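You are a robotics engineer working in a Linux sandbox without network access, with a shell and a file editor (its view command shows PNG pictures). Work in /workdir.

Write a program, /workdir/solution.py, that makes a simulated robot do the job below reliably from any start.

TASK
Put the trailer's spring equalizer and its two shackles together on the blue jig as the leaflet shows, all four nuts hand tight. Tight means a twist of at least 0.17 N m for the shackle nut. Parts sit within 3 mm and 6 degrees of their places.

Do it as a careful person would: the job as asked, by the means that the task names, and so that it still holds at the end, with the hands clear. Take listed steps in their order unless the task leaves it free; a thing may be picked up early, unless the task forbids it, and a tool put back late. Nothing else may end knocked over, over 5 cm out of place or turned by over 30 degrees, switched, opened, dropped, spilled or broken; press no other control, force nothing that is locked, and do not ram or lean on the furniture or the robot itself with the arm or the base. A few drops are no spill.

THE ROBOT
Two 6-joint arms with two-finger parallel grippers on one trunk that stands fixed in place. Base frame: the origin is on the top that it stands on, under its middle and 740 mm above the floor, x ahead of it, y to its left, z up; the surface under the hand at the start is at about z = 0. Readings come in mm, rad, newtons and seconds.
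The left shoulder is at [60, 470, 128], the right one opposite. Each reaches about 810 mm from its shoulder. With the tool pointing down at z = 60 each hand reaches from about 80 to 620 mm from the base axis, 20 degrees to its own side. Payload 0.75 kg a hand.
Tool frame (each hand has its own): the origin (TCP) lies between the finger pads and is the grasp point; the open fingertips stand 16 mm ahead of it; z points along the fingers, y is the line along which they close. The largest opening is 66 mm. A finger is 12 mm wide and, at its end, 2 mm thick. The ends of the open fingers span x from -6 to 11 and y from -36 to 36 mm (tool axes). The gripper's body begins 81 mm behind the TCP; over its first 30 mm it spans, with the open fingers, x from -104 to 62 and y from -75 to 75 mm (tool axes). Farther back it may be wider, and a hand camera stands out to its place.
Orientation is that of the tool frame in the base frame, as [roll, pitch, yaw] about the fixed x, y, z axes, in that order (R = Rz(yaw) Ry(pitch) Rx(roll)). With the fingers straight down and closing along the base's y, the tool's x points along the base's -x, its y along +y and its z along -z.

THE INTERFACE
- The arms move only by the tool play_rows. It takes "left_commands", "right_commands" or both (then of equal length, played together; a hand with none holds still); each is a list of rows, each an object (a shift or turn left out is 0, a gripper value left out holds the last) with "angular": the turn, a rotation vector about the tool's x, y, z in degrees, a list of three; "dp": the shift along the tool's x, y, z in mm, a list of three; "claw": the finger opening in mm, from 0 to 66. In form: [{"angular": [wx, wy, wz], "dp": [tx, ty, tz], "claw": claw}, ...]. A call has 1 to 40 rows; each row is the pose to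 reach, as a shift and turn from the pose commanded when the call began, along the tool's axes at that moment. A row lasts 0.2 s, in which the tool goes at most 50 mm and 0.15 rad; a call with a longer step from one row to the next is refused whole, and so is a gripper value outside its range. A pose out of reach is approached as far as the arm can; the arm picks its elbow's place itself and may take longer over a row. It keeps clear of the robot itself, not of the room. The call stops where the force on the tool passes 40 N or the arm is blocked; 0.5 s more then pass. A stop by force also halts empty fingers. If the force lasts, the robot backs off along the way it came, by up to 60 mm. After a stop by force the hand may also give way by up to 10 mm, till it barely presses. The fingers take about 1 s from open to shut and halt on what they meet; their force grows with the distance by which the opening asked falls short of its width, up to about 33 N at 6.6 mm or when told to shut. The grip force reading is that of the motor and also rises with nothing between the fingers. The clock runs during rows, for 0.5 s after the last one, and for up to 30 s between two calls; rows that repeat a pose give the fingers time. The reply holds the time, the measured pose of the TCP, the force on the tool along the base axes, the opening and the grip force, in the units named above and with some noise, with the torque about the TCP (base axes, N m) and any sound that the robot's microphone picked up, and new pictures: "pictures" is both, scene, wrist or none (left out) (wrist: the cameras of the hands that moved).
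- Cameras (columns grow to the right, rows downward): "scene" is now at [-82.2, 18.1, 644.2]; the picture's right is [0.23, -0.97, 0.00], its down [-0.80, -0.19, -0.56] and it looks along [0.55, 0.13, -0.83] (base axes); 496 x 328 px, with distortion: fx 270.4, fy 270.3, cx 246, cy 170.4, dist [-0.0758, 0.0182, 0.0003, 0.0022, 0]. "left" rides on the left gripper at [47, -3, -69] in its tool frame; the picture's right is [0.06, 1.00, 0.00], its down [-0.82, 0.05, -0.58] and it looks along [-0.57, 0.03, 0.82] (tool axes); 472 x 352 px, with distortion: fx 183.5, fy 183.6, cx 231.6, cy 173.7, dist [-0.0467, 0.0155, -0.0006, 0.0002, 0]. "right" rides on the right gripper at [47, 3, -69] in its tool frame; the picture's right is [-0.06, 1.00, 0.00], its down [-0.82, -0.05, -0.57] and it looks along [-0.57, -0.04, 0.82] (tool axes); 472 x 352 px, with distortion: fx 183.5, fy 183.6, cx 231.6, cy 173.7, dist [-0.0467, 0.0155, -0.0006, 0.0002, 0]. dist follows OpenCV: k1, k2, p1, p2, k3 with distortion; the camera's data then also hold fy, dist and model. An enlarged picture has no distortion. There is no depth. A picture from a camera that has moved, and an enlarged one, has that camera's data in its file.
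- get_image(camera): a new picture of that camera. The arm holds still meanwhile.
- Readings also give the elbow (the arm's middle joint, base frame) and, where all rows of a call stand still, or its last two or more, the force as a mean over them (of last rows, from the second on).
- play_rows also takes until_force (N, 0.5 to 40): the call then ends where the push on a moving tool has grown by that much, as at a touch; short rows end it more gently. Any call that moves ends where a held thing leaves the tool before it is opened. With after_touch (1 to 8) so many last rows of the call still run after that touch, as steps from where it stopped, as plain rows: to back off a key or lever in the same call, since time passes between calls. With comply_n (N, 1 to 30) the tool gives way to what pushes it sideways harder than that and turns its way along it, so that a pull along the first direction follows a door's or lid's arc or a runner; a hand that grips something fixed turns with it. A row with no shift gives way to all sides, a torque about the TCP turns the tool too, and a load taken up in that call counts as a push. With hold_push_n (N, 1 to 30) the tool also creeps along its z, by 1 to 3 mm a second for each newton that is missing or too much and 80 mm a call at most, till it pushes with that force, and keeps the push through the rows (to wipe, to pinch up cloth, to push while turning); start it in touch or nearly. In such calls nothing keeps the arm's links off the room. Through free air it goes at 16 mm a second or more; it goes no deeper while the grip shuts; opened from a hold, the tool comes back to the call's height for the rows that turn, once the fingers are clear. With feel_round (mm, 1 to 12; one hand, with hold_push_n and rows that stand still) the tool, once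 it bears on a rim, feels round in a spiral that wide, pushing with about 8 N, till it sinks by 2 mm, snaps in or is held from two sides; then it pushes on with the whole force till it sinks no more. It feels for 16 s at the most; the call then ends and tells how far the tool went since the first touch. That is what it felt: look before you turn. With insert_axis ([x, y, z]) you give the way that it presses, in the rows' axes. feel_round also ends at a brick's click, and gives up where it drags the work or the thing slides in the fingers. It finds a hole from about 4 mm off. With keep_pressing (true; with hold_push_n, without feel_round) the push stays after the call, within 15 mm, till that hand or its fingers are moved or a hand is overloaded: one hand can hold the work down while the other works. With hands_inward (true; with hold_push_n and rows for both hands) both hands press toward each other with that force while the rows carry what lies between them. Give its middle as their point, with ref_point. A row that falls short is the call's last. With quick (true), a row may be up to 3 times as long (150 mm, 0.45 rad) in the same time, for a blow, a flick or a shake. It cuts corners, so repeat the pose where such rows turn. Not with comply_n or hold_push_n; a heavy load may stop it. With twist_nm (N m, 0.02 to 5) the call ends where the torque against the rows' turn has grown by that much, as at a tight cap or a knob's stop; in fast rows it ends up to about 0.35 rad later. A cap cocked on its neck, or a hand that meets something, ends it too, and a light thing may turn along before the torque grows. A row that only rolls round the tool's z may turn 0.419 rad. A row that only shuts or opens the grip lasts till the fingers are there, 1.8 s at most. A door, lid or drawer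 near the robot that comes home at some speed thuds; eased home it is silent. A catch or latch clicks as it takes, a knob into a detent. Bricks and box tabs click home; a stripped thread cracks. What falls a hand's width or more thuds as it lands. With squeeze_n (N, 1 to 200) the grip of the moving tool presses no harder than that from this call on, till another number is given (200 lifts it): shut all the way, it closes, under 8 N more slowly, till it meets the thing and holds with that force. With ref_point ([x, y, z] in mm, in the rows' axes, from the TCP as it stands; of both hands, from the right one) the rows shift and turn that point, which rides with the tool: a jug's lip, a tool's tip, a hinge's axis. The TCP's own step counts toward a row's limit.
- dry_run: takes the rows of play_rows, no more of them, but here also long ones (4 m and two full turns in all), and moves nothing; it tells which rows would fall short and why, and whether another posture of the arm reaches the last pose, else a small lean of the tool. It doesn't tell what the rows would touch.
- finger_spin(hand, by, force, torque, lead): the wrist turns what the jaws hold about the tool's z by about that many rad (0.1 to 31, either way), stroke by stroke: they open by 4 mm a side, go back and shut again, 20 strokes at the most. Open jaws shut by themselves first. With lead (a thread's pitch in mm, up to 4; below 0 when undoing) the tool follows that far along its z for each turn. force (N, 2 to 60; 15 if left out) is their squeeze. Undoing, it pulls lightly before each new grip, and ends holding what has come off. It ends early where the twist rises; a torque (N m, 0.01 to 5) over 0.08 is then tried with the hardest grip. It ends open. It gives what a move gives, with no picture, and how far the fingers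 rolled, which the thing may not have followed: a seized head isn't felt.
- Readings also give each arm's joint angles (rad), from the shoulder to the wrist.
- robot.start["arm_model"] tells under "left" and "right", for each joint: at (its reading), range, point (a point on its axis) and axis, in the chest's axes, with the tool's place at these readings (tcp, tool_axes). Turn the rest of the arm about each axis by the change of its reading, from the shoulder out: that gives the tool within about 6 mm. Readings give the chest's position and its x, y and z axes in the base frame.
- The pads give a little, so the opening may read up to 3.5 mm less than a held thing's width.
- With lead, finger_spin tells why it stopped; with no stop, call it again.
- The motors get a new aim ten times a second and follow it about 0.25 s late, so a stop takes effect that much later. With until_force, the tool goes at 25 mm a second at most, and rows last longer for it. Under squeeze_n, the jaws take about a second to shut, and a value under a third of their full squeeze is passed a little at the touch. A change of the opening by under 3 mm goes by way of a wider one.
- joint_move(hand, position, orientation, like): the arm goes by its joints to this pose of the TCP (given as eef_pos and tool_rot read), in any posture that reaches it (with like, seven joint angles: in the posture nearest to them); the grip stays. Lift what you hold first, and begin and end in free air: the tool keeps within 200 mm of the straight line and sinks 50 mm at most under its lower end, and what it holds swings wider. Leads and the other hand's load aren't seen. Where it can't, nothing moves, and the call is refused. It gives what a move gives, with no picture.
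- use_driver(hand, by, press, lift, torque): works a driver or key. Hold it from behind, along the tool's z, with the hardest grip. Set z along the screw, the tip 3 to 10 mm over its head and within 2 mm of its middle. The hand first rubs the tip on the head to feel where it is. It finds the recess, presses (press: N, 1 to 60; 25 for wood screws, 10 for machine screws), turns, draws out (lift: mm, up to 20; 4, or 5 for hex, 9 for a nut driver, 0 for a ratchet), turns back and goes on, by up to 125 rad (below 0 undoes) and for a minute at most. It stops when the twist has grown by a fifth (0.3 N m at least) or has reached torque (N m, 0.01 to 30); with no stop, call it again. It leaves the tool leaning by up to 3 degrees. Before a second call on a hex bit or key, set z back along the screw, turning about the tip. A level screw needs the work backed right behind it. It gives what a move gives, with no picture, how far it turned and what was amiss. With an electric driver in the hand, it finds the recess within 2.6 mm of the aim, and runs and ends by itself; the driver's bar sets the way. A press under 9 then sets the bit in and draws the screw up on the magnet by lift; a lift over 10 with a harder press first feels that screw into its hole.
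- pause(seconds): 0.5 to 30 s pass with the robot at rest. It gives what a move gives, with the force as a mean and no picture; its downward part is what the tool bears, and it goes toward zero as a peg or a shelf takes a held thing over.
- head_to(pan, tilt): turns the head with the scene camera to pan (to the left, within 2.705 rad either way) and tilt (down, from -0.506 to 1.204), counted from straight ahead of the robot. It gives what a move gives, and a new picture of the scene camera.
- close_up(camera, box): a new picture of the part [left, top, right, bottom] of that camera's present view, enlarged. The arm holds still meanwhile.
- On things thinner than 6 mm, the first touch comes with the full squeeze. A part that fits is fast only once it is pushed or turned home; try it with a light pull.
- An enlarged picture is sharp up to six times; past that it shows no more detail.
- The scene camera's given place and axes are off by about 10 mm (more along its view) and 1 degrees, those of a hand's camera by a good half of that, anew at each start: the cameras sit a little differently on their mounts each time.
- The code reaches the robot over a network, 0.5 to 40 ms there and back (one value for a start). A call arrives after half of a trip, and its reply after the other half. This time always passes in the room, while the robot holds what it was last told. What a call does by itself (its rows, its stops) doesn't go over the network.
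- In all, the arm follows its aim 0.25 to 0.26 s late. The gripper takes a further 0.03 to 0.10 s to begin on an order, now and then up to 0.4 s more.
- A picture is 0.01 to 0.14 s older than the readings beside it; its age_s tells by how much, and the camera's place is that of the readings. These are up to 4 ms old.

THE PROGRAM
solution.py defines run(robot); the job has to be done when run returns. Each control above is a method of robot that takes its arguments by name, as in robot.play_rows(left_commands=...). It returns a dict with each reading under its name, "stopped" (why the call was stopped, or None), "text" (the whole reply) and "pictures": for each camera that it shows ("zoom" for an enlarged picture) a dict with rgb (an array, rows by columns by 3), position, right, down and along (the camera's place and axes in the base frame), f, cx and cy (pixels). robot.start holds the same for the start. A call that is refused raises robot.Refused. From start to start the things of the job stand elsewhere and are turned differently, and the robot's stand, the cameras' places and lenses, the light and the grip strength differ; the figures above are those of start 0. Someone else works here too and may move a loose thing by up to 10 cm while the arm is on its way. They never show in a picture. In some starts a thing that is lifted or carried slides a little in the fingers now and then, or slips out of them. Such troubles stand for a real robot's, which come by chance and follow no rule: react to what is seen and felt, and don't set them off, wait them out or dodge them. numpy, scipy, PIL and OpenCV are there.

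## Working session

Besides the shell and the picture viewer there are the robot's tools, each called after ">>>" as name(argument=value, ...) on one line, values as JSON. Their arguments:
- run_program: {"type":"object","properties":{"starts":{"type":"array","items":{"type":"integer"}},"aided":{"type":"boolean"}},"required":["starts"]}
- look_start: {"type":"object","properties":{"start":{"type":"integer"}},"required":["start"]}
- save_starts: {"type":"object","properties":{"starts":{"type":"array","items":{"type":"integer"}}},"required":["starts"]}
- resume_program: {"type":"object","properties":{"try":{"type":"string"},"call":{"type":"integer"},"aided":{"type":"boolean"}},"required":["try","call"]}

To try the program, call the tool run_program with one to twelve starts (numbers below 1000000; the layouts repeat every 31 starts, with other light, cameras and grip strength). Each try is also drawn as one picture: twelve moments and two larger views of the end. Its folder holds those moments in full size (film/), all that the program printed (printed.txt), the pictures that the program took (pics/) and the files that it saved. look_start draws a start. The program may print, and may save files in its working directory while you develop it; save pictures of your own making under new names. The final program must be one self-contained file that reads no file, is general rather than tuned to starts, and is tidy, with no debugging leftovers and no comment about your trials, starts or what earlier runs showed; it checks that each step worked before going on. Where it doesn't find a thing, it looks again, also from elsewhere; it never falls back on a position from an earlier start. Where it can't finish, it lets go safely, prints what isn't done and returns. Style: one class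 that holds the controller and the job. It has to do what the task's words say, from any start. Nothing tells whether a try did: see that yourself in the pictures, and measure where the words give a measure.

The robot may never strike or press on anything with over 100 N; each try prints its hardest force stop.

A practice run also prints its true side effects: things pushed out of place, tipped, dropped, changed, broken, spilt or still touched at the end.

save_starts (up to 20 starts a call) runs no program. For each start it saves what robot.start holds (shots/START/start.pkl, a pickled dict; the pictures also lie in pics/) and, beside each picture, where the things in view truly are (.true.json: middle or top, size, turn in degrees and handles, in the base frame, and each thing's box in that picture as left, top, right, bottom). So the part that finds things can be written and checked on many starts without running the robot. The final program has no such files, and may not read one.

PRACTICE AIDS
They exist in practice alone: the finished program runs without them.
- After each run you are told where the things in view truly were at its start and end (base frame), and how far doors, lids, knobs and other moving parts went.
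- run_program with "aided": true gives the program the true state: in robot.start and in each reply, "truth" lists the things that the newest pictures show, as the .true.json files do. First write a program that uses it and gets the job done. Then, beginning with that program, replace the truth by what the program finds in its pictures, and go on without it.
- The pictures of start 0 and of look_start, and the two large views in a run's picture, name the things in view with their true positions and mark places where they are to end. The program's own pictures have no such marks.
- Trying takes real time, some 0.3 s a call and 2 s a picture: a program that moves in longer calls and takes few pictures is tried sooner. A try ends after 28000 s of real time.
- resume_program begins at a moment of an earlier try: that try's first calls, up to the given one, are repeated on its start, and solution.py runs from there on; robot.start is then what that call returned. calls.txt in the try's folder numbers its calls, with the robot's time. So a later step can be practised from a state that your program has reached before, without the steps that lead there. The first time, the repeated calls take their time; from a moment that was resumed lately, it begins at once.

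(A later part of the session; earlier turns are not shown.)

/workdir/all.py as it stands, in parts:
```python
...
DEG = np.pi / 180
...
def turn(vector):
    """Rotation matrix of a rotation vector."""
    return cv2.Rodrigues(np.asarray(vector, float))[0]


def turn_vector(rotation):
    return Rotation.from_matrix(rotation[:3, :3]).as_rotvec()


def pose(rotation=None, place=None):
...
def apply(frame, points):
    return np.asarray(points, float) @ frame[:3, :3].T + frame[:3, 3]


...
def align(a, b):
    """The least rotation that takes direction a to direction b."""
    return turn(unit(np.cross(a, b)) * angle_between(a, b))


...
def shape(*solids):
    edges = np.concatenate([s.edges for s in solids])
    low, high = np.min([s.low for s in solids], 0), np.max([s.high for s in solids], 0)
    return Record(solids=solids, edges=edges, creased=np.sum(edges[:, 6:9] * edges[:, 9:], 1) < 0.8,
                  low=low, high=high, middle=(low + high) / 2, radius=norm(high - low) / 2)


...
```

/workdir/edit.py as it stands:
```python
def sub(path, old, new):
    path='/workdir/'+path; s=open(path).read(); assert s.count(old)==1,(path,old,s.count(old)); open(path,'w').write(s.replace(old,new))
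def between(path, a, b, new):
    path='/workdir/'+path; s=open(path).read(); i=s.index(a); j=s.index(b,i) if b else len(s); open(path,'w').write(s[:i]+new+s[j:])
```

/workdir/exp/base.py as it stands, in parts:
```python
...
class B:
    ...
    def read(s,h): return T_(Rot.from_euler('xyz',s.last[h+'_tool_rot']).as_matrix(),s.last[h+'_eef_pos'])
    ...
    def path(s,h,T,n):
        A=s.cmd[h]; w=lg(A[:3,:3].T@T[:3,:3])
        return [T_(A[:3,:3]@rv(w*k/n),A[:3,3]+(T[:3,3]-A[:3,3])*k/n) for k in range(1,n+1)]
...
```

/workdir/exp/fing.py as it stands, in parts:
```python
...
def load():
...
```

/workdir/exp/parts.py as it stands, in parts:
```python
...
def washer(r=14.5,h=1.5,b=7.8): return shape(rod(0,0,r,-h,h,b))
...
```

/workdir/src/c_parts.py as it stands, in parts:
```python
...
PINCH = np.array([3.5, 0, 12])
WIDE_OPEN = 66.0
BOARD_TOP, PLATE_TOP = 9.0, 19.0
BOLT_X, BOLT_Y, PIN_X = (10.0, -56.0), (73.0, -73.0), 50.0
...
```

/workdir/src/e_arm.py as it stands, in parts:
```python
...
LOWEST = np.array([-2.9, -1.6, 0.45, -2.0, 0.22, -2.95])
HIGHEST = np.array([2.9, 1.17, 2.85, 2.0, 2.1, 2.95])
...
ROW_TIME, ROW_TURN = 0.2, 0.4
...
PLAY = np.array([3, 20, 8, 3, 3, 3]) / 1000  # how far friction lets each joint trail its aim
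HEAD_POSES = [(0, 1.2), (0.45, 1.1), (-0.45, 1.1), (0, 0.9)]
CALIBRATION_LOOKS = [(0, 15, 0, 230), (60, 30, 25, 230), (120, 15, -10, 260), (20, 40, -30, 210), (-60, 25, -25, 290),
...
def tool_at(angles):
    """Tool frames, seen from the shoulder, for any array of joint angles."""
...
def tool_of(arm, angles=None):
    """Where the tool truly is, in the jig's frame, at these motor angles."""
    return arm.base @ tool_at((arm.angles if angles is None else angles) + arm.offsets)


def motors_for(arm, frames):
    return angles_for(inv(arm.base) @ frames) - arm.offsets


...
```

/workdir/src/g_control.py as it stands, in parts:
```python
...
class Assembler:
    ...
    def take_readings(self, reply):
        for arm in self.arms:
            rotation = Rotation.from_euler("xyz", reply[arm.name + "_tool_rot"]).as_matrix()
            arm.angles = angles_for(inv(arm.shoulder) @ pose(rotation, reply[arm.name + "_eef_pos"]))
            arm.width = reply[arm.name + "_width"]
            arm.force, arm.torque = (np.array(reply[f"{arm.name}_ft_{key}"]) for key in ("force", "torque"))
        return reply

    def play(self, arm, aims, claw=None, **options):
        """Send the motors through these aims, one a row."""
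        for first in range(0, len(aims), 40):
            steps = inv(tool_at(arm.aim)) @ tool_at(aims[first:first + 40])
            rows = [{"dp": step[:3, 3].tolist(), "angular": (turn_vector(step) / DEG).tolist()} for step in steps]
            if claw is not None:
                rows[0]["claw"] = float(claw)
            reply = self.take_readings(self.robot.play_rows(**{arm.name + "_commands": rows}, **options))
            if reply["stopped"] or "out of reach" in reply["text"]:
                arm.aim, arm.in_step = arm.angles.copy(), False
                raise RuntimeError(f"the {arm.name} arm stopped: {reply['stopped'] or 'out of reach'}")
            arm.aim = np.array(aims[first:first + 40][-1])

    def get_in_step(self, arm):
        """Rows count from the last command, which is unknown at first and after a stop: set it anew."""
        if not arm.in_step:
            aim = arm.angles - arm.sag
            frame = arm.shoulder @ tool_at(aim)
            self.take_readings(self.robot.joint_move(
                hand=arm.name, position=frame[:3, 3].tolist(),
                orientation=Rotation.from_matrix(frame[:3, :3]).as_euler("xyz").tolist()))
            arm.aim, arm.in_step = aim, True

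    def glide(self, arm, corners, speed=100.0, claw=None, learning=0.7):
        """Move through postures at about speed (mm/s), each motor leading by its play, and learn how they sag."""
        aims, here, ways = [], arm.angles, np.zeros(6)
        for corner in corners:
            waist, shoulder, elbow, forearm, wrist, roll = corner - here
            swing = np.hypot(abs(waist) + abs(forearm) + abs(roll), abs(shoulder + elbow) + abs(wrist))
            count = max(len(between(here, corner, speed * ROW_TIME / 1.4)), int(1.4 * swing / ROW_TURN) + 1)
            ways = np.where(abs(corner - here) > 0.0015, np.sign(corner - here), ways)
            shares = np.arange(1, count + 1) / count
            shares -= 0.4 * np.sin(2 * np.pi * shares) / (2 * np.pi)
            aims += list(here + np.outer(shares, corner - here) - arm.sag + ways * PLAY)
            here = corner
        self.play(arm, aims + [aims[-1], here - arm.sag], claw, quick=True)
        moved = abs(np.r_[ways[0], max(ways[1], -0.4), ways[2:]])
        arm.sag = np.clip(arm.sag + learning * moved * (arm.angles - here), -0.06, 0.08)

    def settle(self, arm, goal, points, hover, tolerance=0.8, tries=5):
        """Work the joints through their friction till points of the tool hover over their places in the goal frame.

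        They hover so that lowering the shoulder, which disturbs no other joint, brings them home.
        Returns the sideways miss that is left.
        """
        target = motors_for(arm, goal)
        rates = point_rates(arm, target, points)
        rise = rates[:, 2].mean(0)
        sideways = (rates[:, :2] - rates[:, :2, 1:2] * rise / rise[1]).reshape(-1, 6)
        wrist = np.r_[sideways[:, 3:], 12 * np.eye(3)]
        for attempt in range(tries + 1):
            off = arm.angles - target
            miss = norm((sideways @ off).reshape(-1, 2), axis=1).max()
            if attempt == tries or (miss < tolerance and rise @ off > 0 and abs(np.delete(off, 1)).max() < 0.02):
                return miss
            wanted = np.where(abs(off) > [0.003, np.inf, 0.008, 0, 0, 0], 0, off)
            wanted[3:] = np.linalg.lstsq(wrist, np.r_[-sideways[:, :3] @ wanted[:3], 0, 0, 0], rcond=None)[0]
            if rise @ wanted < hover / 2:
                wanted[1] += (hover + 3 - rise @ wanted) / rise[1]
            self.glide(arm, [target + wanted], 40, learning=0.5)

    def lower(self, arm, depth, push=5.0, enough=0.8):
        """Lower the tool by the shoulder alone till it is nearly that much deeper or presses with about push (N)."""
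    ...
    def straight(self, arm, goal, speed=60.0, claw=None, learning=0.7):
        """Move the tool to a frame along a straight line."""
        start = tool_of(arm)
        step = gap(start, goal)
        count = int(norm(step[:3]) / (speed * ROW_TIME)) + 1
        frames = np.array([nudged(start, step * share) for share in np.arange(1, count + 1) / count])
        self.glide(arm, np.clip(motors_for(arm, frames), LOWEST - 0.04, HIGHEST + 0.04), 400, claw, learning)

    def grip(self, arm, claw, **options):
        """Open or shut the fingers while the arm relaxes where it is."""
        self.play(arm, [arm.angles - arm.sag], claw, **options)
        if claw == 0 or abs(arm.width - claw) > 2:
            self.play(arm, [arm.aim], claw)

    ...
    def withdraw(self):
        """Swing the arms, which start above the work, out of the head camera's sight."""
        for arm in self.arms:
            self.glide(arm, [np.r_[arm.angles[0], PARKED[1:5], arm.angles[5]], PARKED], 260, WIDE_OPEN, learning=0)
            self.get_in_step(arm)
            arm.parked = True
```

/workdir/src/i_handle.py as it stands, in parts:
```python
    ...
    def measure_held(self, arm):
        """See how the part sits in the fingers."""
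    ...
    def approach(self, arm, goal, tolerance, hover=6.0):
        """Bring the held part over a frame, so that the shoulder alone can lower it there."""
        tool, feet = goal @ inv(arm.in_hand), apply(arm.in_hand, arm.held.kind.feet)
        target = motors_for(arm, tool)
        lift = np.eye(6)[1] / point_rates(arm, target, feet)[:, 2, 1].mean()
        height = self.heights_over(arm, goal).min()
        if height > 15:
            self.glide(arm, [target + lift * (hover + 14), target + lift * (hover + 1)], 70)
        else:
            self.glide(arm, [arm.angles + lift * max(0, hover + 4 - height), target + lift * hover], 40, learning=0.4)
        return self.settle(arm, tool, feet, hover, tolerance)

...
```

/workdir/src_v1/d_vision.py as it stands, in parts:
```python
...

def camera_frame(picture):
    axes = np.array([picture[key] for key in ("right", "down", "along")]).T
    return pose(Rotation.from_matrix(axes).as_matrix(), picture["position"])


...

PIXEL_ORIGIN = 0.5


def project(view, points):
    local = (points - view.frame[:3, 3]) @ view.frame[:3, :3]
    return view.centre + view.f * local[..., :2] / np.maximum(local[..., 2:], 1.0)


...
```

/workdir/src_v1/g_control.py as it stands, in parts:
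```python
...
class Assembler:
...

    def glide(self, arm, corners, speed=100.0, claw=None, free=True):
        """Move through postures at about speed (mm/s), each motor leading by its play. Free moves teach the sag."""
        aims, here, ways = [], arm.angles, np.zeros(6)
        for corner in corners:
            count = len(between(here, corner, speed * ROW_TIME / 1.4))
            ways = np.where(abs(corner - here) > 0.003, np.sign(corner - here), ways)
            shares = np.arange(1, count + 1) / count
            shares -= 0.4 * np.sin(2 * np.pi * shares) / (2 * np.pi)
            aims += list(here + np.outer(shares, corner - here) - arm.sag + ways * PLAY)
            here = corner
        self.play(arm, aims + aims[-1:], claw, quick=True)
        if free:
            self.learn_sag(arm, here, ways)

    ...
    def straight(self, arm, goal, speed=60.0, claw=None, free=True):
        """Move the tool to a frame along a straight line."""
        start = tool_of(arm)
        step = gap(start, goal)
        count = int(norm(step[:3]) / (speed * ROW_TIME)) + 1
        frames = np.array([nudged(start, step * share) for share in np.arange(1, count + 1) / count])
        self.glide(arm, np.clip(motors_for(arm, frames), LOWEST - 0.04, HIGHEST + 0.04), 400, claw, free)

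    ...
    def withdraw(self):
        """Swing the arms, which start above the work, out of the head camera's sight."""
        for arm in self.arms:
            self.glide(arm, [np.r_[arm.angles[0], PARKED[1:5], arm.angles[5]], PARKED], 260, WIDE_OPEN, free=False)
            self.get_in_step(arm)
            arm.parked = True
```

>>> run_program(starts=[0,1,3,4,5,6,8,13,14,15], aided=true)

```text
start 0: the program ran to its end; ended at 15 s after 19 calls; force stops 0; side effects: none; picture: runs/021_start0/film.png
truly, at the start (base frame, mm): black equalizer middle [418.0, 268.0, 31.0], turned 178.0 degrees; two bolt shackle link middle [293.0, 493.0, 12.0], turned -102.0 degrees; shackle strap middle [460.0, -160.0, 22.0], turned -90.0 degrees; two bolt shackle link middle [252.0, -49.0, 51.0], turned -128.0 degrees; shackle strap middle [460.0, -225.0, 22.0], turned -90.0 degrees; bronze bushing middle [278.0, 59.0, 31.0], turned 60.0 degrees; bronze bushing middle [231.0, 272.0, 31.0], turned -127.0 degrees; bronze bushing middle [164.0, 315.0, 22.0], turned -114.0 degrees; bronze bushing middle [219.0, 56.0, 31.0], turned 135.0 degrees; bronze bushing middle [361.0, 385.0, 31.0], turned -112.0 degrees; shackle washer middle [350.0, -150.0, 19.0], turned -90.0 degrees; shackle washer middle [350.0, -205.0, 19.0], turned -90.0 degrees; shackle washer middle [350.0, -260.0, 19.0], turned -90.0 degrees; shackle washer middle [350.0, -315.0, 19.0], turned -90.0 degrees; shackle nut middle [417.0, -292.0, 15.0], turned 26.0 degrees; shackle nut middle [195.0, -351.0, 11.0], turned -98.0 degrees
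truly, at the end (base frame, mm): black equalizer middle [418.0, 268.0, 31.0], turned 178.0 degrees; two bolt shackle link middle [293.0, 493.0, 12.0], turned -102.0 degrees; shackle strap middle [460.0, -160.0, 22.0], turned -90.0 degrees; two bolt shackle link middle [252.0, -49.0, 51.0], turned -128.0 degrees; shackle strap middle [460.0, -225.0, 22.0], turned -90.0 degrees; bronze bushing middle [278.0, 59.0, 31.0], turned 60.0 degrees; bronze bushing middle [231.0, 272.0, 31.0], turned -127.0 degrees; bronze bushing middle [164.0, 315.0, 22.0], turned -114.0 degrees; bronze bushing middle [219.0, 56.0, 31.0], turned 135.0 degrees; bronze bushing middle [361.0, 385.0, 31.0], turned -112.0 degrees; shackle washer middle [350.0, -150.0, 19.0], turned -90.0 degrees; shackle washer middle [350.0, -205.0, 19.0], turned -90.0 degrees; shackle washer middle [350.0, -260.0, 19.0], turned -90.0 degrees; shackle washer middle [350.0, -315.0, 19.0], turned -90.0 degrees; shackle nut middle [417.0, -292.0, 15.0], turned 26.0 degrees; shackle nut middle [195.0, -351.0, 11.0], turned -98.0 degrees

start 1: the program ran to its end; ended at 16 s after 19 calls; force stops 0; side effects: none; picture: runs/021_start1/film.png
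truly, at the start (base frame, mm): black equalizer middle [411.0, 327.0, 31.0], turned -94.0 degrees; two bolt shackle link middle [441.0, 128.0, 51.0], turned -133.0 degrees; shackle strap middle [410.0, -210.0, 22.0], turned -90.0 degrees; two bolt shackle link middle [169.0, -63.0, 51.0], turned 150.0 degrees; shackle strap middle [410.0, -275.0, 22.0], turned -90.0 degrees; bronze bushing middle [351.0, 181.0, 31.0], turned -167.0 degrees; bronze bushing middle [97.0, 84.0, 22.0], turned -109.0 degrees; bronze bushing middle [233.0, 20.0, 31.0], turned -14.0 degrees; bronze bushing middle [124.0, 303.0, 22.0], turned -114.0 degrees; bronze bushing middle [179.0, -154.0, 31.0], turned 163.0 degrees; shackle washer middle [300.0, -200.0, 19.0], turned -90.0 degrees; shackle washer middle [300.0, -255.0, 19.0], turned -90.0 degrees; shackle washer middle [300.0, -310.0, 19.0], turned -90.0 degrees; shackle washer middle [300.0, -365.0, 19.0], turned -90.0 degrees; shackle nut middle [233.0, -418.0, 15.0], turned 13.0 degrees; shackle nut middle [152.0, 32.0, 11.0], turned 36.0 degrees
truly, at the end (base frame, mm): black equalizer middle [411.0, 327.0, 31.0], turned -94.0 degrees; two bolt shackle link middle [441.0, 128.0, 51.0], turned -133.0 degrees; shackle strap middle [410.0, -210.0, 22.0], turned -90.0 degrees; two bolt shackle link middle [169.0, -63.0, 51.0], turned 150.0 degrees; shackle strap middle [410.0, -275.0, 22.0], turned -90.0 degrees; bronze bushing middle [351.0, 181.0, 31.0], turned -167.0 degrees; bronze bushing middle [97.0, 84.0, 22.0], turned -109.0 degrees; bronze bushing middle [233.0, 20.0, 31.0], turned -14.0 degrees; bronze bushing middle [124.0, 303.0, 22.0], turned -114.0 degrees; bronze bushing middle [179.0, -154.0, 31.0], turned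 163.0 degrees; shackle washer middle [300.0, -200.0, 19.0], turned -90.0 degrees; shackle washer middle [300.0, -255.0, 19.0], turned -90.0 degrees; shackle washer middle [300.0, -310.0, 19.0], turned -90.0 degrees; shackle washer middle [300.0, -365.0, 19.0], turned -90.0 degrees; shackle nut middle [233.0, -418.0, 15.0], turned 13.0 degrees; shackle nut middle [152.0, 32.0, 11.0], turned 36.0 degrees

start 3: the program ran to its end; ended at 13 s after 19 calls; force stops 0; side effects: none; picture: runs/021_start3/film.png
truly, at the start (base frame, mm): black equalizer middle [435.0, 170.0, 31.0], turned -90.0 degrees; two bolt shackle link middle [201.0, -24.0, 51.0], turned 54.0 degrees; shackle strap middle [410.0, -260.0, 22.0], turned -90.0 degrees; two bolt shackle link middle [319.0, 124.0, 51.0], turned 76.0 degrees; shackle strap middle [410.0, -325.0, 22.0], turned -90.0 degrees; bronze bushing middle [425.0, 53.0, 31.0], turned 84.0 degrees; bronze bushing middle [202.0, 62.0, 31.0], turned 22.0 degrees; bronze bushing middle [100.0, 5.0, 22.0], turned 19.0 degrees; bronze bushing middle [502.0, 230.0, 22.0], turned 151.0 degrees; bronze bushing middle [407.0, 291.0, 31.0], turned -109.0 degrees; shackle washer middle [300.0, -250.0, 19.0], turned -90.0 degrees; shackle washer middle [300.0, -305.0, 19.0], turned -90.0 degrees; shackle washer middle [300.0, -360.0, 19.0], turned -90.0 degrees; shackle washer middle [300.0, -415.0, 19.0], turned -90.0 degrees; shackle nut middle [188.0, -310.0, 15.0], turned 57.0 degrees; shackle nut middle [178.0, -476.0, 15.0], turned 142.0 degrees
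truly, at the end (base frame, mm): black equalizer middle [435.0, 170.0, 31.0], turned -90.0 degrees; two bolt shackle link middle [201.0, -24.0, 51.0], turned 54.0 degrees; shackle strap middle [410.0, -260.0, 22.0], turned -90.0 degrees; two bolt shackle link middle [319.0, 124.0, 51.0], turned 76.0 degrees; shackle strap middle [410.0, -325.0, 22.0], turned -90.0 degrees; bronze bushing middle [425.0, 53.0, 31.0], turned 84.0 degrees; bronze bushing middle [202.0, 62.0, 31.0], turned 22.0 degrees; bronze bushing middle [100.0, 5.0, 22.0], turned 19.0 degrees; bronze bushing middle [502.0, 230.0, 22.0], turned 151.0 degrees; bronze bushing middle [407.0, 291.0, 31.0], turned -109.0 degrees; shackle washer middle [300.0, -250.0, 19.0], turned -90.0 degrees; shackle washer middle [300.0, -305.0, 19.0], turned -90.0 degrees; shackle washer middle [300.0, -360.0, 19.0], turned -90.0 degrees; shackle washer middle [300.0, -415.0, 19.0], turned -90.0 degrees; shackle nut middle [188.0, -310.0, 15.0], turned 57.0 degrees; shackle nut middle [178.0, -476.0, 15.0], turned 142.0 degrees

start 4: the program ran to its end; ended at 16 s after 19 calls; force stops 0; side effects: none; picture: runs/021_start4/film.png
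truly, at the start (base frame, mm): black equalizer middle [385.0, 220.0, 31.0], turned -90.0 degrees; two bolt shackle link middle [158.0, 79.0, 51.0], turned 101.0 degrees; shackle strap middle [360.0, -210.0, 22.0], turned -90.0 degrees; two bolt shackle link middle [193.0, 164.0, 51.0], turned -118.0 degrees; shackle strap middle [360.0, -275.0, 22.0], turned -90.0 degrees; bronze bushing middle [362.0, 103.0, 31.0], turned -145.0 degrees; bronze bushing middle [-6.0, 73.0, 22.0], turned -93.0 degrees; bronze bushing middle [111.0, 300.0, 31.0], turned -122.0 degrees; bronze bushing middle [68.0, 231.0, 22.0], turned -143.0 degrees; bronze bushing middle [198.0, 318.0, 31.0], turned -54.0 degrees; shackle washer middle [250.0, -200.0, 19.0], turned -90.0 degrees; shackle washer middle [250.0, -255.0, 19.0], turned -90.0 degrees; shackle washer middle [250.0, -310.0, 19.0], turned -90.0 degrees; shackle washer middle [250.0, -365.0, 19.0], turned -90.0 degrees; shackle nut middle [111.0, -109.0, 15.0], turned 130.0 degrees; shackle nut middle [172.0, -373.0, 15.0], turned 108.0 degrees
truly, at the end (base frame, mm): black equalizer middle [385.0, 220.0, 31.0], turned -90.0 degrees; two bolt shackle link middle [158.0, 79.0, 51.0], turned 101.0 degrees; shackle strap middle [360.0, -210.0, 22.0], turned -90.0 degrees; two bolt shackle link middle [193.0, 164.0, 51.0], turned -118.0 degrees; shackle strap middle [360.0, -275.0, 22.0], turned -90.0 degrees; bronze bushing middle [362.0, 103.0, 31.0], turned -145.0 degrees; bronze bushing middle [-6.0, 73.0, 22.0], turned -93.0 degrees; bronze bushing middle [111.0, 300.0, 31.0], turned -122.0 degrees; bronze bushing middle [68.0, 231.0, 22.0], turned -143.0 degrees; bronze bushing middle [198.0, 318.0, 31.0], turned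 -54.0 degrees; shackle washer middle [250.0, -200.0, 19.0], turned -90.0 degrees; shackle washer middle [250.0, -255.0, 19.0], turned -90.0 degrees; shackle washer middle [250.0, -310.0, 19.0], turned -90.0 degrees; shackle washer middle [250.0, -365.0, 19.0], turned -90.0 degrees; shackle nut middle [111.0, -109.0, 15.0], turned 130.0 degrees; shackle nut middle [172.0, -373.0, 15.0], turned 108.0 degrees

start 5: the program ran to its end; ended at 15 s after 19 calls; force stops 0; side effects: none; picture: runs/021_start5/film.png
truly, at the start (base frame, mm): black equalizer middle [483.0, 282.0, 31.0], turned 37.0 degrees; two bolt shackle link middle [78.0, 315.0, 12.0], turned 162.0 degrees; shackle strap middle [410.0, -210.0, 22.0], turned -90.0 degrees; two bolt shackle link middle [86.0, 93.0, 12.0], turned 178.0 degrees; shackle strap middle [410.0, -275.0, 22.0], turned -90.0 degrees; bronze bushing middle [276.0, 238.0, 31.0], turned 143.0 degrees; bronze bushing middle [173.0, 403.0, 11.0], turned 179.0 degrees; bronze bushing middle [334.0, 334.0, 31.0], turned -4.0 degrees; bronze bushing middle [319.0, 189.0, 31.0], turned 172.0 degrees; bronze bushing middle [228.0, 331.0, 31.0], turned -126.0 degrees; shackle washer middle [300.0, -200.0, 19.0], turned -90.0 degrees; shackle washer middle [300.0, -255.0, 19.0], turned -90.0 degrees; shackle washer middle [300.0, -310.0, 19.0], turned -90.0 degrees; shackle washer middle [300.0, -365.0, 19.0], turned -90.0 degrees; shackle nut middle [500.0, -312.0, 11.0], turned 157.0 degrees; shackle nut middle [150.0, -80.0, 11.0], turned 80.0 degrees
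truly, at the end (base frame, mm): black equalizer middle [483.0, 282.0, 31.0], turned 37.0 degrees; two bolt shackle link middle [78.0, 315.0, 12.0], turned 162.0 degrees; shackle strap middle [410.0, -210.0, 22.0], turned -90.0 degrees; two bolt shackle link middle [86.0, 93.0, 12.0], turned 178.0 degrees; shackle strap middle [410.0, -275.0, 22.0], turned -90.0 degrees; bronze bushing middle [276.0, 238.0, 31.0], turned 143.0 degrees; bronze bushing middle [173.0, 403.0, 11.0], turned 179.0 degrees; bronze bushing middle [334.0, 334.0, 31.0], turned -4.0 degrees; bronze bushing middle [319.0, 189.0, 31.0], turned 172.0 degrees; bronze bushing middle [228.0, 331.0, 31.0], turned -126.0 degrees; shackle washer middle [300.0, -200.0, 19.0], turned -90.0 degrees; shackle washer middle [300.0, -255.0, 19.0], turned -90.0 degrees; shackle washer middle [300.0, -310.0, 19.0], turned -90.0 degrees; shackle washer middle [300.0, -365.0, 19.0], turned -90.0 degrees; shackle nut middle [500.0, -312.0, 11.0], turned 157.0 degrees; shackle nut middle [150.0, -80.0, 11.0], turned 80.0 degrees

start 6: the program ran to its end; ended at 16 s after 19 calls; force stops 0; side effects: none; picture: runs/021_start6/film.png
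truly, at the start (base frame, mm): black equalizer middle [534.0, 198.0, 31.0], turned -4.0 degrees; two bolt shackle link middle [96.0, -83.0, 42.0], turned -116.0 degrees; shackle strap middle [460.0, -260.0, 22.0], turned -90.0 degrees; two bolt shackle link middle [240.0, -71.0, 51.0], turned 41.0 degrees; shackle strap middle [460.0, -325.0, 22.0], turned -90.0 degrees; bronze bushing middle [318.0, 276.0, 31.0], turned 51.0 degrees; bronze bushing middle [346.0, 326.0, 22.0], turned -131.0 degrees; bronze bushing middle [240.0, 68.0, 31.0], turned -136.0 degrees; bronze bushing middle [187.0, 172.0, 22.0], turned -7.0 degrees; bronze bushing middle [375.0, 154.0, 31.0], turned 162.0 degrees; shackle washer middle [350.0, -250.0, 19.0], turned -90.0 degrees; shackle washer middle [350.0, -305.0, 19.0], turned -90.0 degrees; shackle washer middle [350.0, -360.0, 19.0], turned -90.0 degrees; shackle washer middle [350.0, -415.0, 19.0], turned -90.0 degrees; shackle nut middle [197.0, -448.0, 10.0], turned 135.0 degrees; shackle nut middle [496.0, -381.0, 15.0], turned -132.0 degrees
truly, at the end (base frame, mm): black equalizer middle [534.0, 198.0, 31.0], turned -4.0 degrees; two bolt shackle link middle [96.0, -83.0, 42.0], turned -116.0 degrees; shackle strap middle [460.0, -260.0, 22.0], turned -90.0 degrees; two bolt shackle link middle [240.0, -71.0, 51.0], turned 41.0 degrees; shackle strap middle [460.0, -325.0, 22.0], turned -90.0 degrees; bronze bushing middle [318.0, 276.0, 31.0], turned 51.0 degrees; bronze bushing middle [346.0, 326.0, 22.0], turned -131.0 degrees; bronze bushing middle [240.0, 68.0, 31.0], turned -136.0 degrees; bronze bushing middle [187.0, 172.0, 22.0], turned -7.0 degrees; bronze bushing middle [375.0, 154.0, 31.0], turned 162.0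 degrees; shackle washer middle [350.0, -250.0, 19.0], turned -90.0 degrees; shackle washer middle [350.0, -305.0, 19.0], turned -90.0 degrees; shackle washer middle [350.0, -360.0, 19.0], turned -90.0 degrees; shackle washer middle [350.0, -415.0, 19.0], turned -90.0 degrees; shackle nut middle [197.0, -448.0, 10.0], turned 135.0 degrees; shackle nut middle [496.0, -381.0, 15.0], turned -132.0 degrees

start 8: the program ran to its end; ended at 16 s after 19 calls; force stops 0; side effects: none; picture: runs/021_start8/film.png
truly, at the start (base frame, mm): black equalizer middle [435.0, 220.0, 31.0], turned -90.0 degrees; two bolt shackle link middle [287.0, 183.0, 51.0], turned 8.0 degrees; shackle strap middle [410.0, -210.0, 22.0], turned -90.0 degrees; two bolt shackle link middle [361.0, 436.0, 12.0], turned 81.0 degrees; shackle strap middle [410.0, -275.0, 22.0], turned -90.0 degrees; bronze bushing middle [130.0, 220.0, 11.0], turned -90.0 degrees; bronze bushing middle [192.0, 39.0, 31.0], turned 179.0 degrees; bronze bushing middle [323.0, 309.0, 31.0], turned 158.0 degrees; bronze bushing middle [61.0, 260.0, 22.0], turned 112.0 degrees; bronze bushing middle [387.0, 102.0, 31.0], turned 22.0 degrees; shackle washer middle [300.0, -200.0, 19.0], turned -90.0 degrees; shackle washer middle [300.0, -255.0, 19.0], turned -90.0 degrees; shackle washer middle [300.0, -310.0, 19.0], turned -90.0 degrees; shackle washer middle [300.0, -365.0, 19.0], turned -90.0 degrees; shackle nut middle [148.0, -26.0, 6.0], turned 99.0 degrees; shackle nut middle [101.0, -113.0, 6.0], turned 159.0 degrees
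truly, at the end (base frame, mm): black equalizer middle [435.0, 220.0, 31.0], turned -90.0 degrees; two bolt shackle link middle [287.0, 183.0, 51.0], turned 8.0 degrees; shackle strap middle [410.0, -210.0, 22.0], turned -90.0 degrees; two bolt shackle link middle [361.0, 436.0, 12.0], turned 81.0 degrees; shackle strap middle [410.0, -275.0, 22.0], turned -90.0 degrees; bronze bushing middle [130.0, 220.0, 11.0], turned -90.0 degrees; bronze bushing middle [192.0, 39.0, 31.0], turned 179.0 degrees; bronze bushing middle [323.0, 309.0, 31.0], turned 158.0 degrees; bronze bushing middle [61.0, 260.0, 22.0], turned 112.0 degrees; bronze bushing middle [387.0, 102.0, 31.0], turned 22.0 degrees; shackle washer middle [300.0, -200.0, 19.0], turned -90.0 degrees; shackle washer middle [300.0, -255.0, 19.0], turned -90.0 degrees; shackle washer middle [300.0, -310.0, 19.0], turned -90.0 degrees; shackle washer middle [300.0, -365.0, 19.0], turned -90.0 degrees; shackle nut middle [148.0, -26.0, 6.0], turned 99.0 degrees; shackle nut middle [101.0, -113.0, 6.0], turned 159.0 degrees

start 13: the program ran to its end; ended at 13 s after 19 calls; force stops 0; side effects: none; picture: runs/021_start13/film.png
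truly, at the start (base frame, mm): black equalizer middle [494.0, 245.0, 31.0], turned -172.0 degrees; two bolt shackle link middle [352.0, 342.0, 51.0], turned 99.0 degrees; shackle strap middle [410.0, -210.0, 22.0], turned -90.0 degrees; two bolt shackle link middle [359.0, 208.0, 51.0], turned 177.0 degrees; shackle strap middle [410.0, -275.0, 22.0], turned -90.0 degrees; bronze bushing middle [129.0, 98.0, 11.0], turned 90.0 degrees; bronze bushing middle [187.0, 35.0, 31.0], turned 148.0 degrees; bronze bushing middle [176.0, 362.0, 31.0], turned 12.0 degrees; bronze bushing middle [198.0, -103.0, 31.0], turned -47.0 degrees; bronze bushing middle [309.0, 254.0, 31.0], turned 2.0 degrees; shackle washer middle [300.0, -200.0, 19.0], turned -90.0 degrees; shackle washer middle [300.0, -255.0, 19.0], turned -90.0 degrees; shackle washer middle [300.0, -310.0, 19.0], turned -90.0 degrees; shackle washer middle [300.0, -365.0, 19.0], turned -90.0 degrees; shackle nut middle [237.0, -11.0, 15.0], turned 80.0 degrees; shackle nut middle [185.0, -54.0, 15.0], turned 13.0 degrees
truly, at the end (base frame, mm): black equalizer middle [494.0, 245.0, 31.0], turned -172.0 degrees; two bolt shackle link middle [352.0, 342.0, 51.0], turned 99.0 degrees; shackle strap middle [410.0, -210.0, 22.0], turned -90.0 degrees; two bolt shackle link middle [359.0, 208.0, 51.0], turned 177.0 degrees; shackle strap middle [410.0, -275.0, 22.0], turned -90.0 degrees; bronze bushing middle [129.0, 98.0, 11.0], turned 90.0 degrees; bronze bushing middle [187.0, 35.0, 31.0], turned 148.0 degrees; bronze bushing middle [176.0, 362.0, 31.0], turned 12.0 degrees; bronze bushing middle [198.0, -103.0, 31.0], turned -47.0 degrees; bronze bushing middle [309.0, 254.0, 31.0], turned 2.0 degrees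; shackle washer middle [300.0, -200.0, 19.0], turned -90.0 degrees; shackle washer middle [300.0, -255.0, 19.0], turned -90.0 degrees; shackle washer middle [300.0, -310.0, 19.0], turned -90.0 degrees; shackle washer middle [300.0, -365.0, 19.0], turned -90.0 degrees; shackle nut middle [237.0, -11.0, 15.0], turned 80.0 degrees; shackle nut middle [185.0, -54.0, 15.0], turned 13.0 degrees

start 14: the program ran to its end; ended at 15 s after 19 calls; force stops 0; side effects: none; picture: runs/021_start14/film.png
truly, at the start (base frame, mm): black equalizer middle [413.0, 357.0, 31.0], turned -111.0 degrees; two bolt shackle link middle [107.0, -97.0, 42.0], turned -31.0 degrees; shackle strap middle [410.0, -210.0, 22.0], turned -90.0 degrees; two bolt shackle link middle [178.0, 281.0, 51.0], turned -4.0 degrees; shackle strap middle [410.0, -275.0, 22.0], turned -90.0 degrees; bronze bushing middle [265.0, 361.0, 31.0], turned 125.0 degrees; bronze bushing middle [541.0, 230.0, 22.0], turned 30.0 degrees; bronze bushing middle [131.0, 196.0, 11.0], turned -90.0 degrees; bronze bushing middle [279.0, 100.0, 31.0], turned -91.0 degrees; bronze bushing middle [198.0, 83.0, 31.0], turned 147.0 degrees; shackle washer middle [300.0, -200.0, 19.0], turned -90.0 degrees; shackle washer middle [300.0, -255.0, 19.0], turned -90.0 degrees; shackle washer middle [300.0, -310.0, 19.0], turned -90.0 degrees; shackle washer middle [300.0, -365.0, 19.0], turned -90.0 degrees; shackle nut middle [147.0, -180.0, 6.0], turned 23.0 degrees; shackle nut middle [471.0, -122.0, 15.0], turned 137.0 degrees
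truly, at the end (base frame, mm): black equalizer middle [413.0, 357.0, 31.0], turned -111.0 degrees; two bolt shackle link middle [107.0, -97.0, 42.0], turned -31.0 degrees; shackle strap middle [410.0, -210.0, 22.0], turned -90.0 degrees; two bolt shackle link middle [178.0, 281.0, 51.0], turned -4.0 degrees; shackle strap middle [410.0, -275.0, 22.0], turned -90.0 degrees; bronze bushing middle [265.0, 361.0, 31.0], turned 125.0 degrees; bronze bushing middle [541.0, 230.0, 22.0], turned 30.0 degrees; bronze bushing middle [131.0, 196.0, 11.0], turned -90.0 degrees; bronze bushing middle [279.0, 100.0, 31.0], turned -91.0 degrees; bronze bushing middle [198.0, 83.0, 31.0], turned 147.0 degrees; shackle washer middle [300.0, -200.0, 19.0], turned -90.0 degrees; shackle washer middle [300.0, -255.0, 19.0], turned -90.0 degrees; shackle washer middle [300.0, -310.0, 19.0], turned -90.0 degrees; shackle washer middle [300.0, -365.0, 19.0], turned -90.0 degrees; shackle nut middle [147.0, -180.0, 6.0], turned 23.0 degrees; shackle nut middle [471.0, -122.0, 15.0], turned 137.0 degrees

start 15: the program ran to its end; ended at 16 s after 19 calls; force stops 0; side effects: none; picture: runs/021_start15/film.png
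truly, at the start (base frame, mm): black equalizer middle [494.0, 143.0, 31.0], turned 94.0 degrees; two bolt shackle link middle [383.0, 84.0, 51.0], turned 171.0 degrees; shackle strap middle [460.0, -260.0, 22.0], turned -90.0 degrees; two bolt shackle link middle [384.0, 397.0, 12.0], turned -79.0 degrees; shackle strap middle [460.0, -325.0, 22.0], turned -90.0 degrees; bronze bushing middle [399.0, 175.0, 31.0], turned 26.0 degrees; bronze bushing middle [342.0, 162.0, 31.0], turned -8.0 degrees; bronze bushing middle [226.0, -31.0, 31.0], turned -24.0 degrees; bronze bushing middle [350.0, 216.0, 31.0], turned 97.0 degrees; bronze bushing middle [276.0, -150.0, 31.0], turned -176.0 degrees; shackle washer middle [350.0, -250.0, 19.0], turned -90.0 degrees; shackle washer middle [350.0, -305.0, 19.0], turned -90.0 degrees; shackle washer middle [350.0, -360.0, 19.0], turned -90.0 degrees; shackle washer middle [350.0, -415.0, 19.0], turned -90.0 degrees; shackle nut middle [282.0, -6.0, 15.0], turned 143.0 degrees; shackle nut middle [231.0, -361.0, 15.0], turned 149.0 degrees
truly, at the end (base frame, mm): black equalizer middle [494.0, 143.0, 31.0], turned 94.0 degrees; two bolt shackle link middle [383.0, 84.0, 51.0], turned 171.0 degrees; shackle strap middle [460.0, -260.0, 22.0], turned -90.0 degrees; two bolt shackle link middle [384.0, 397.0, 12.0], turned -79.0 degrees; shackle strap middle [460.0, -325.0, 22.0], turned -90.0 degrees; bronze bushing middle [399.0, 175.0, 31.0], turned 26.0 degrees; bronze bushing middle [342.0, 162.0, 31.0], turned -8.0 degrees; bronze bushing middle [226.0, -31.0, 31.0], turned -24.0 degrees; bronze bushing middle [350.0, 216.0, 31.0], turned 97.0 degrees; bronze bushing middle [276.0, -150.0, 31.0], turned -176.0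 degrees; shackle washer middle [350.0, -250.0, 19.0], turned -90.0 degrees; shackle washer middle [350.0, -305.0, 19.0], turned -90.0 degrees; shackle washer middle [350.0, -360.0, 19.0], turned -90.0 degrees; shackle washer middle [350.0, -415.0, 19.0], turned -90.0 degrees; shackle nut middle [282.0, -6.0, 15.0], turned 143.0 degrees; shackle nut middle [231.0, -361.0, 15.0], turned 149.0 degrees
```

```bash
cd /workdir && python3 - <<'E'
from edit import *
between('src/g_control.py','    def play','    def get_in_step','''    def play(self, arm, aims, claw=None, **options):
        """Send the motors through these aims, one a row. True if a twist that was asked for ended it."""
        for first in range(0, len(aims), 40):
            steps = inv(tool_at(arm.aim)) @ tool_at(aims[first:first + 40])
            rows = [{"dp": step[:3, 3].tolist(), "angular": (turn_vector(step) / DEG).tolist()} for step in steps]
            if claw is not None:
                rows[0]["claw"] = float(min(claw, WIDE_OPEN))
            reply = self.take_readings(self.robot.play_rows(**{arm.name + "_commands": rows}, **options))
            stopped = reply["stopped"] or ("out of reach" if "out of reach" in reply["text"] else None)
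            if stopped:
                arm.aim, arm.in_step = arm.angles.copy(), False
                if "torque grew" in stopped:
                    return True
                raise RuntimeError(f"the {arm.name} arm did not get there ({stopped})")
            arm.aim = np.array(aims[first:first + 40][-1])
        return False

''')
sub('src/g_control.py','def glide(self, arm, corners, speed=100.0, claw=None, learning=0.7)','def glide(self, arm, corners, speed=100.0, claw=None, free=True)')
sub('src/g_control.py','each motor leading by its play, and learn how they sag."""','each motor leading by its play. Free moves teach the sag."""')
sub('src/g_control.py','arm.sag + learning * moved','arm.sag + free * LEARNING * moved')
sub('src/g_control.py','claw=None, learning=0.7):\n        """Move the tool','claw=None, free=True):\n        """Move the tool')
sub('src/g_control.py','400, claw, learning)','400, claw, free)')
sub('src/g_control.py',', 40, learning=0.5)',', 40)')
sub('src/g_control.py','learning=0)','free=False)')
sub('src/e_arm.py','HEAD_POSES =','LEARNING = np.array([0.3, 0.7, 0.2, 0.45, 0.3, 0.45])\nHEAD_POSES =')
p='/workdir/src/i_handle.py'; s=open(p).read().replace(', learning=0.4)',')').replace('learning=0)','free=False)'); open(p,'w').write(s)
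E
cat > src/j_nuts.py <<'E'

    # ------------------------------------------------------------ tightening

    def roll(self, arm, angle, **options):
        """Turn the wrist alone, clockwise as seen from above."""
        rows = int(abs(angle) / ROW_TURN) + 1
        return self.play(arm, np.linspace(arm.aim, arm.aim + angle * np.eye(6)[5], rows + 1)[1:], quick=True, **options)

    def regrip(self, arm, goal):
        """Let go of the nut on its bolt, wind the wrist back by whole flats and take hold again, clear of the washer."""
        nut, width, tool = arm.held, arm.held_width, tool_of(arm)
        flats = int((arm.angles[5] - LOWEST[5]) / (np.pi / 3))
        rotation = align(tool[:3, 2], -np.sign(goal[2, 2]) * goal[:3, 2]) @ tool[:3, :3] @ turn(-Z * flats * np.pi / 3)
        middle = np.r_[(nut.frame[:2, 3] + goal[:2, 3]) / 2, max(nut.frame[2, 3], goal[2, 3])]
        tool = pose(rotation, middle - rotation @ NUT_IN_HAND)
        self.grip(arm, width + 12)
        for speed in (700, 40, 40, 40, 40):
            self.glide(arm, [motors_for(arm, tool)], speed)
            miss = apply(inv(tool_of(arm)), middle) - NUT_IN_HAND
            if (abs(miss) < [1.8, 3, 2.5]).all():
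                break
        self.grip(arm, 0)
        arm.in_hand = pose(turn(Y * np.pi), NUT_IN_HAND + miss * [1, 0, 1])
        if abs(arm.width - width) > 1.3:
            raise RuntimeError("the fingers did not get the flats of a nut")

    def twist(self, arm, idle):
        """Turn on in small steps. True once the nut holds the tightening twist, beyond what the idle wrist shows."""
        self.play(arm, [arm.angles - arm.sag])
        twists = [0.0]
        while arm.angles[5] < HIGHEST[5] and (len(twists) < 8 or np.mean(twists[-4:]) > 0.05):
            self.roll(arm, 0.05)
            if abs(arm.width - arm.held_width) > 2:
                raise RuntimeError("the fingers slipped on a nut")
            twists.append(arm.torque[2] - idle)
            if np.mean(twists[-2:]) > TIGHT_TWIST:
                return True
        return False

    def tighten(self, arm, goal):
        """Run the held nut down its bolt in strokes of the wrist and twist it tight."""
        nut, idle = arm.held, [0.05]
        for _ in range(16):
            if nut.frame[2, 3] - goal[2, 3] > 7.5:
                self.lower(arm, 1.5, 3, enough=1.4)
            resists = self.roll(arm, HIGHEST[5] - 0.1 - arm.angles[5], twist_nm=0.15)
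            if abs(arm.width - arm.held_width) > 2:
                raise RuntimeError("the fingers slipped on a nut")
            if not resists:
                idle.append(arm.torque[2])
            holds = resists and self.twist(arm, np.median(idle))
            self.measure_held(arm)
            if holds and nut.frame[2, 3] - goal[2, 3] < 2.5:
                return
            if holds:
                self.roll(arm, LOWEST[5] - arm.angles[5])
            else:
                self.regrip(arm, goal)
        raise RuntimeError("a nut does not run down its bolt")
E
python3 - <<'E'
import sys; sys.path.insert(0,'/workdir')
from edit import *
sub('src/c_parts.py','WIDE_OPEN = 66.0\n','NUT_IN_HAND = np.array([0.7, 0, 14.5])\nWIDE_OPEN = 66.0\nTIGHT_TWIST = 0.3  # N m\n')
sub('src/d_vision.py','def project(','''def stitch(pictures, f=1000.0):
    """One picture out of enlarged ones of the same camera; later ones lie on top."""
    low, high = np.array(TABLE_SIGHT) * f
    rgb = np.zeros((*np.round(high - low).astype(int)[::-1], 3), np.uint8)
    for picture in pictures:
        scale = f / picture["f"]
        shift = (PIXEL_ORIGIN - np.array([picture["cx"], picture["cy"]])) * scale - low - PIXEL_ORIGIN
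        cv2.warpAffine(np.asarray(picture["rgb"], np.uint8), np.c_[scale * np.eye(2), shift], rgb.shape[1::-1], rgb,
                       cv2.INTER_LINEAR, cv2.BORDER_TRANSPARENT)
    return {**pictures[0], "rgb": rgb, "f": f, "cx": -low[0], "cy": -low[1]}


def project(''')
sub('src/d_vision.py','PIXEL_ORIGIN = 0.5\n\n\n','')
sub('src/d_vision.py','def camera_frame','PIXEL_ORIGIN = 0.5\nTABLE_SIGHT = [(-0.88, -0.53), (0.88, 0.43)]  # the corners of what the head camera takes in, as slopes\n\n\ndef camera_frame')
E
cat > exp/pano.py <<'E'
from dev import *
for s in (0,4):
    P,T,L=pickle.load(open(f'runs/021_start{s}/data.pkl','rb'))
    print(len(P),L['scene']['f'],[(round(p['f']),round(-p['cx']/p['f'],2),round((496-p['cx'])/p['f'],2),round(-p['cy']/p['f'],2),round((328-p['cy'])/p['f'],2)) for p in P[2::4]+P[-1:]],P[0]['position'],norm(np.array(P[0]['along'])-P[-1]['along']))
    cv2.imwrite(f'pics/p{s}.png',stitch([P[0]]+P[-12:])['rgb'][...,::-1])
E
./py exp/pano.py; python3 mont.py pics/a.png 1 0.6 pics/p0.png pics/p4.png; grep -h fit# runs/021_start*/log.txt | cut -c1-120
```

```text
14 270.4 [(855, -0.98, -0.39, -0.57, -0.19), (932, -0.49, 0.04, -0.22, 0.13), (922, -0.05, 0.49, 0.09, 0.45), (880, 0.39, 0.96, 0.09, 0.46)] [-98.6   0.1 628.1] 0.00014142135623734092
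14 268.9 [(850, -0.98, -0.39, -0.57, -0.19), (927, -0.49, 0.05, -0.23, 0.13), (926, -0.05, 0.49, 0.09, 0.45), (876, 0.39, 0.96, 0.09, 0.46)] [-98.6   0.1 628.2] 0.0
   7   14.8 fit#0 find_jig<run 0.76 1615 [-7.8  0.2 11.0 -0.8  0.3 -0.2] cpu 0.19
   7   15.8 fit#0 find_jig<run 0.73 1637 [ 7.9  0.6 -4.8  0.4 -0.4  0.3] cpu 0.17
   7   12.9 fit#0 find_jig<run 0.77 1644 [-7.9  1.5 14.2 -0.2 -0.2 -0.5] cpu 0.19
   7   14.5 fit#0 find_jig<run 0.76 1575 [ 18.0   0.6 -22.6   0.7   0.5   1.1] cpu 0.25
   7   15.2 fit#0 find_jig<run 0.74 1657 [-9.5  2.2 14.2  0.1 -1.2 -0.1] cpu 0.37
   7   12.5 fit#0 find_jig<run 0.76 1629 [ 1.5  0.2  0.5  0.1  1.1  0.5] cpu 0.23
   7   15.7 fit#0 find_jig<run 0.76 1621 [ 3.9  0.4 -3.1  0.0  0.8  0.7] cpu 0.22
   7   13.9 fit#0 find_jig<run 0.76 1649 [ 2.1  0.7 -0.9 -0.2  0.4 -0.3] cpu 0.40
   7   15.5 fit#0 find_jig<run 0.74 1640 [-18.0   3.8  24.6   0.3  -0.6   0.4] cpu 0.49
   7   14.7 fit#0 find_jig<run 0.77 1624 [-1.1 -0.2  3.9 -0.7  0.8 -0.5] cpu 0.49
```

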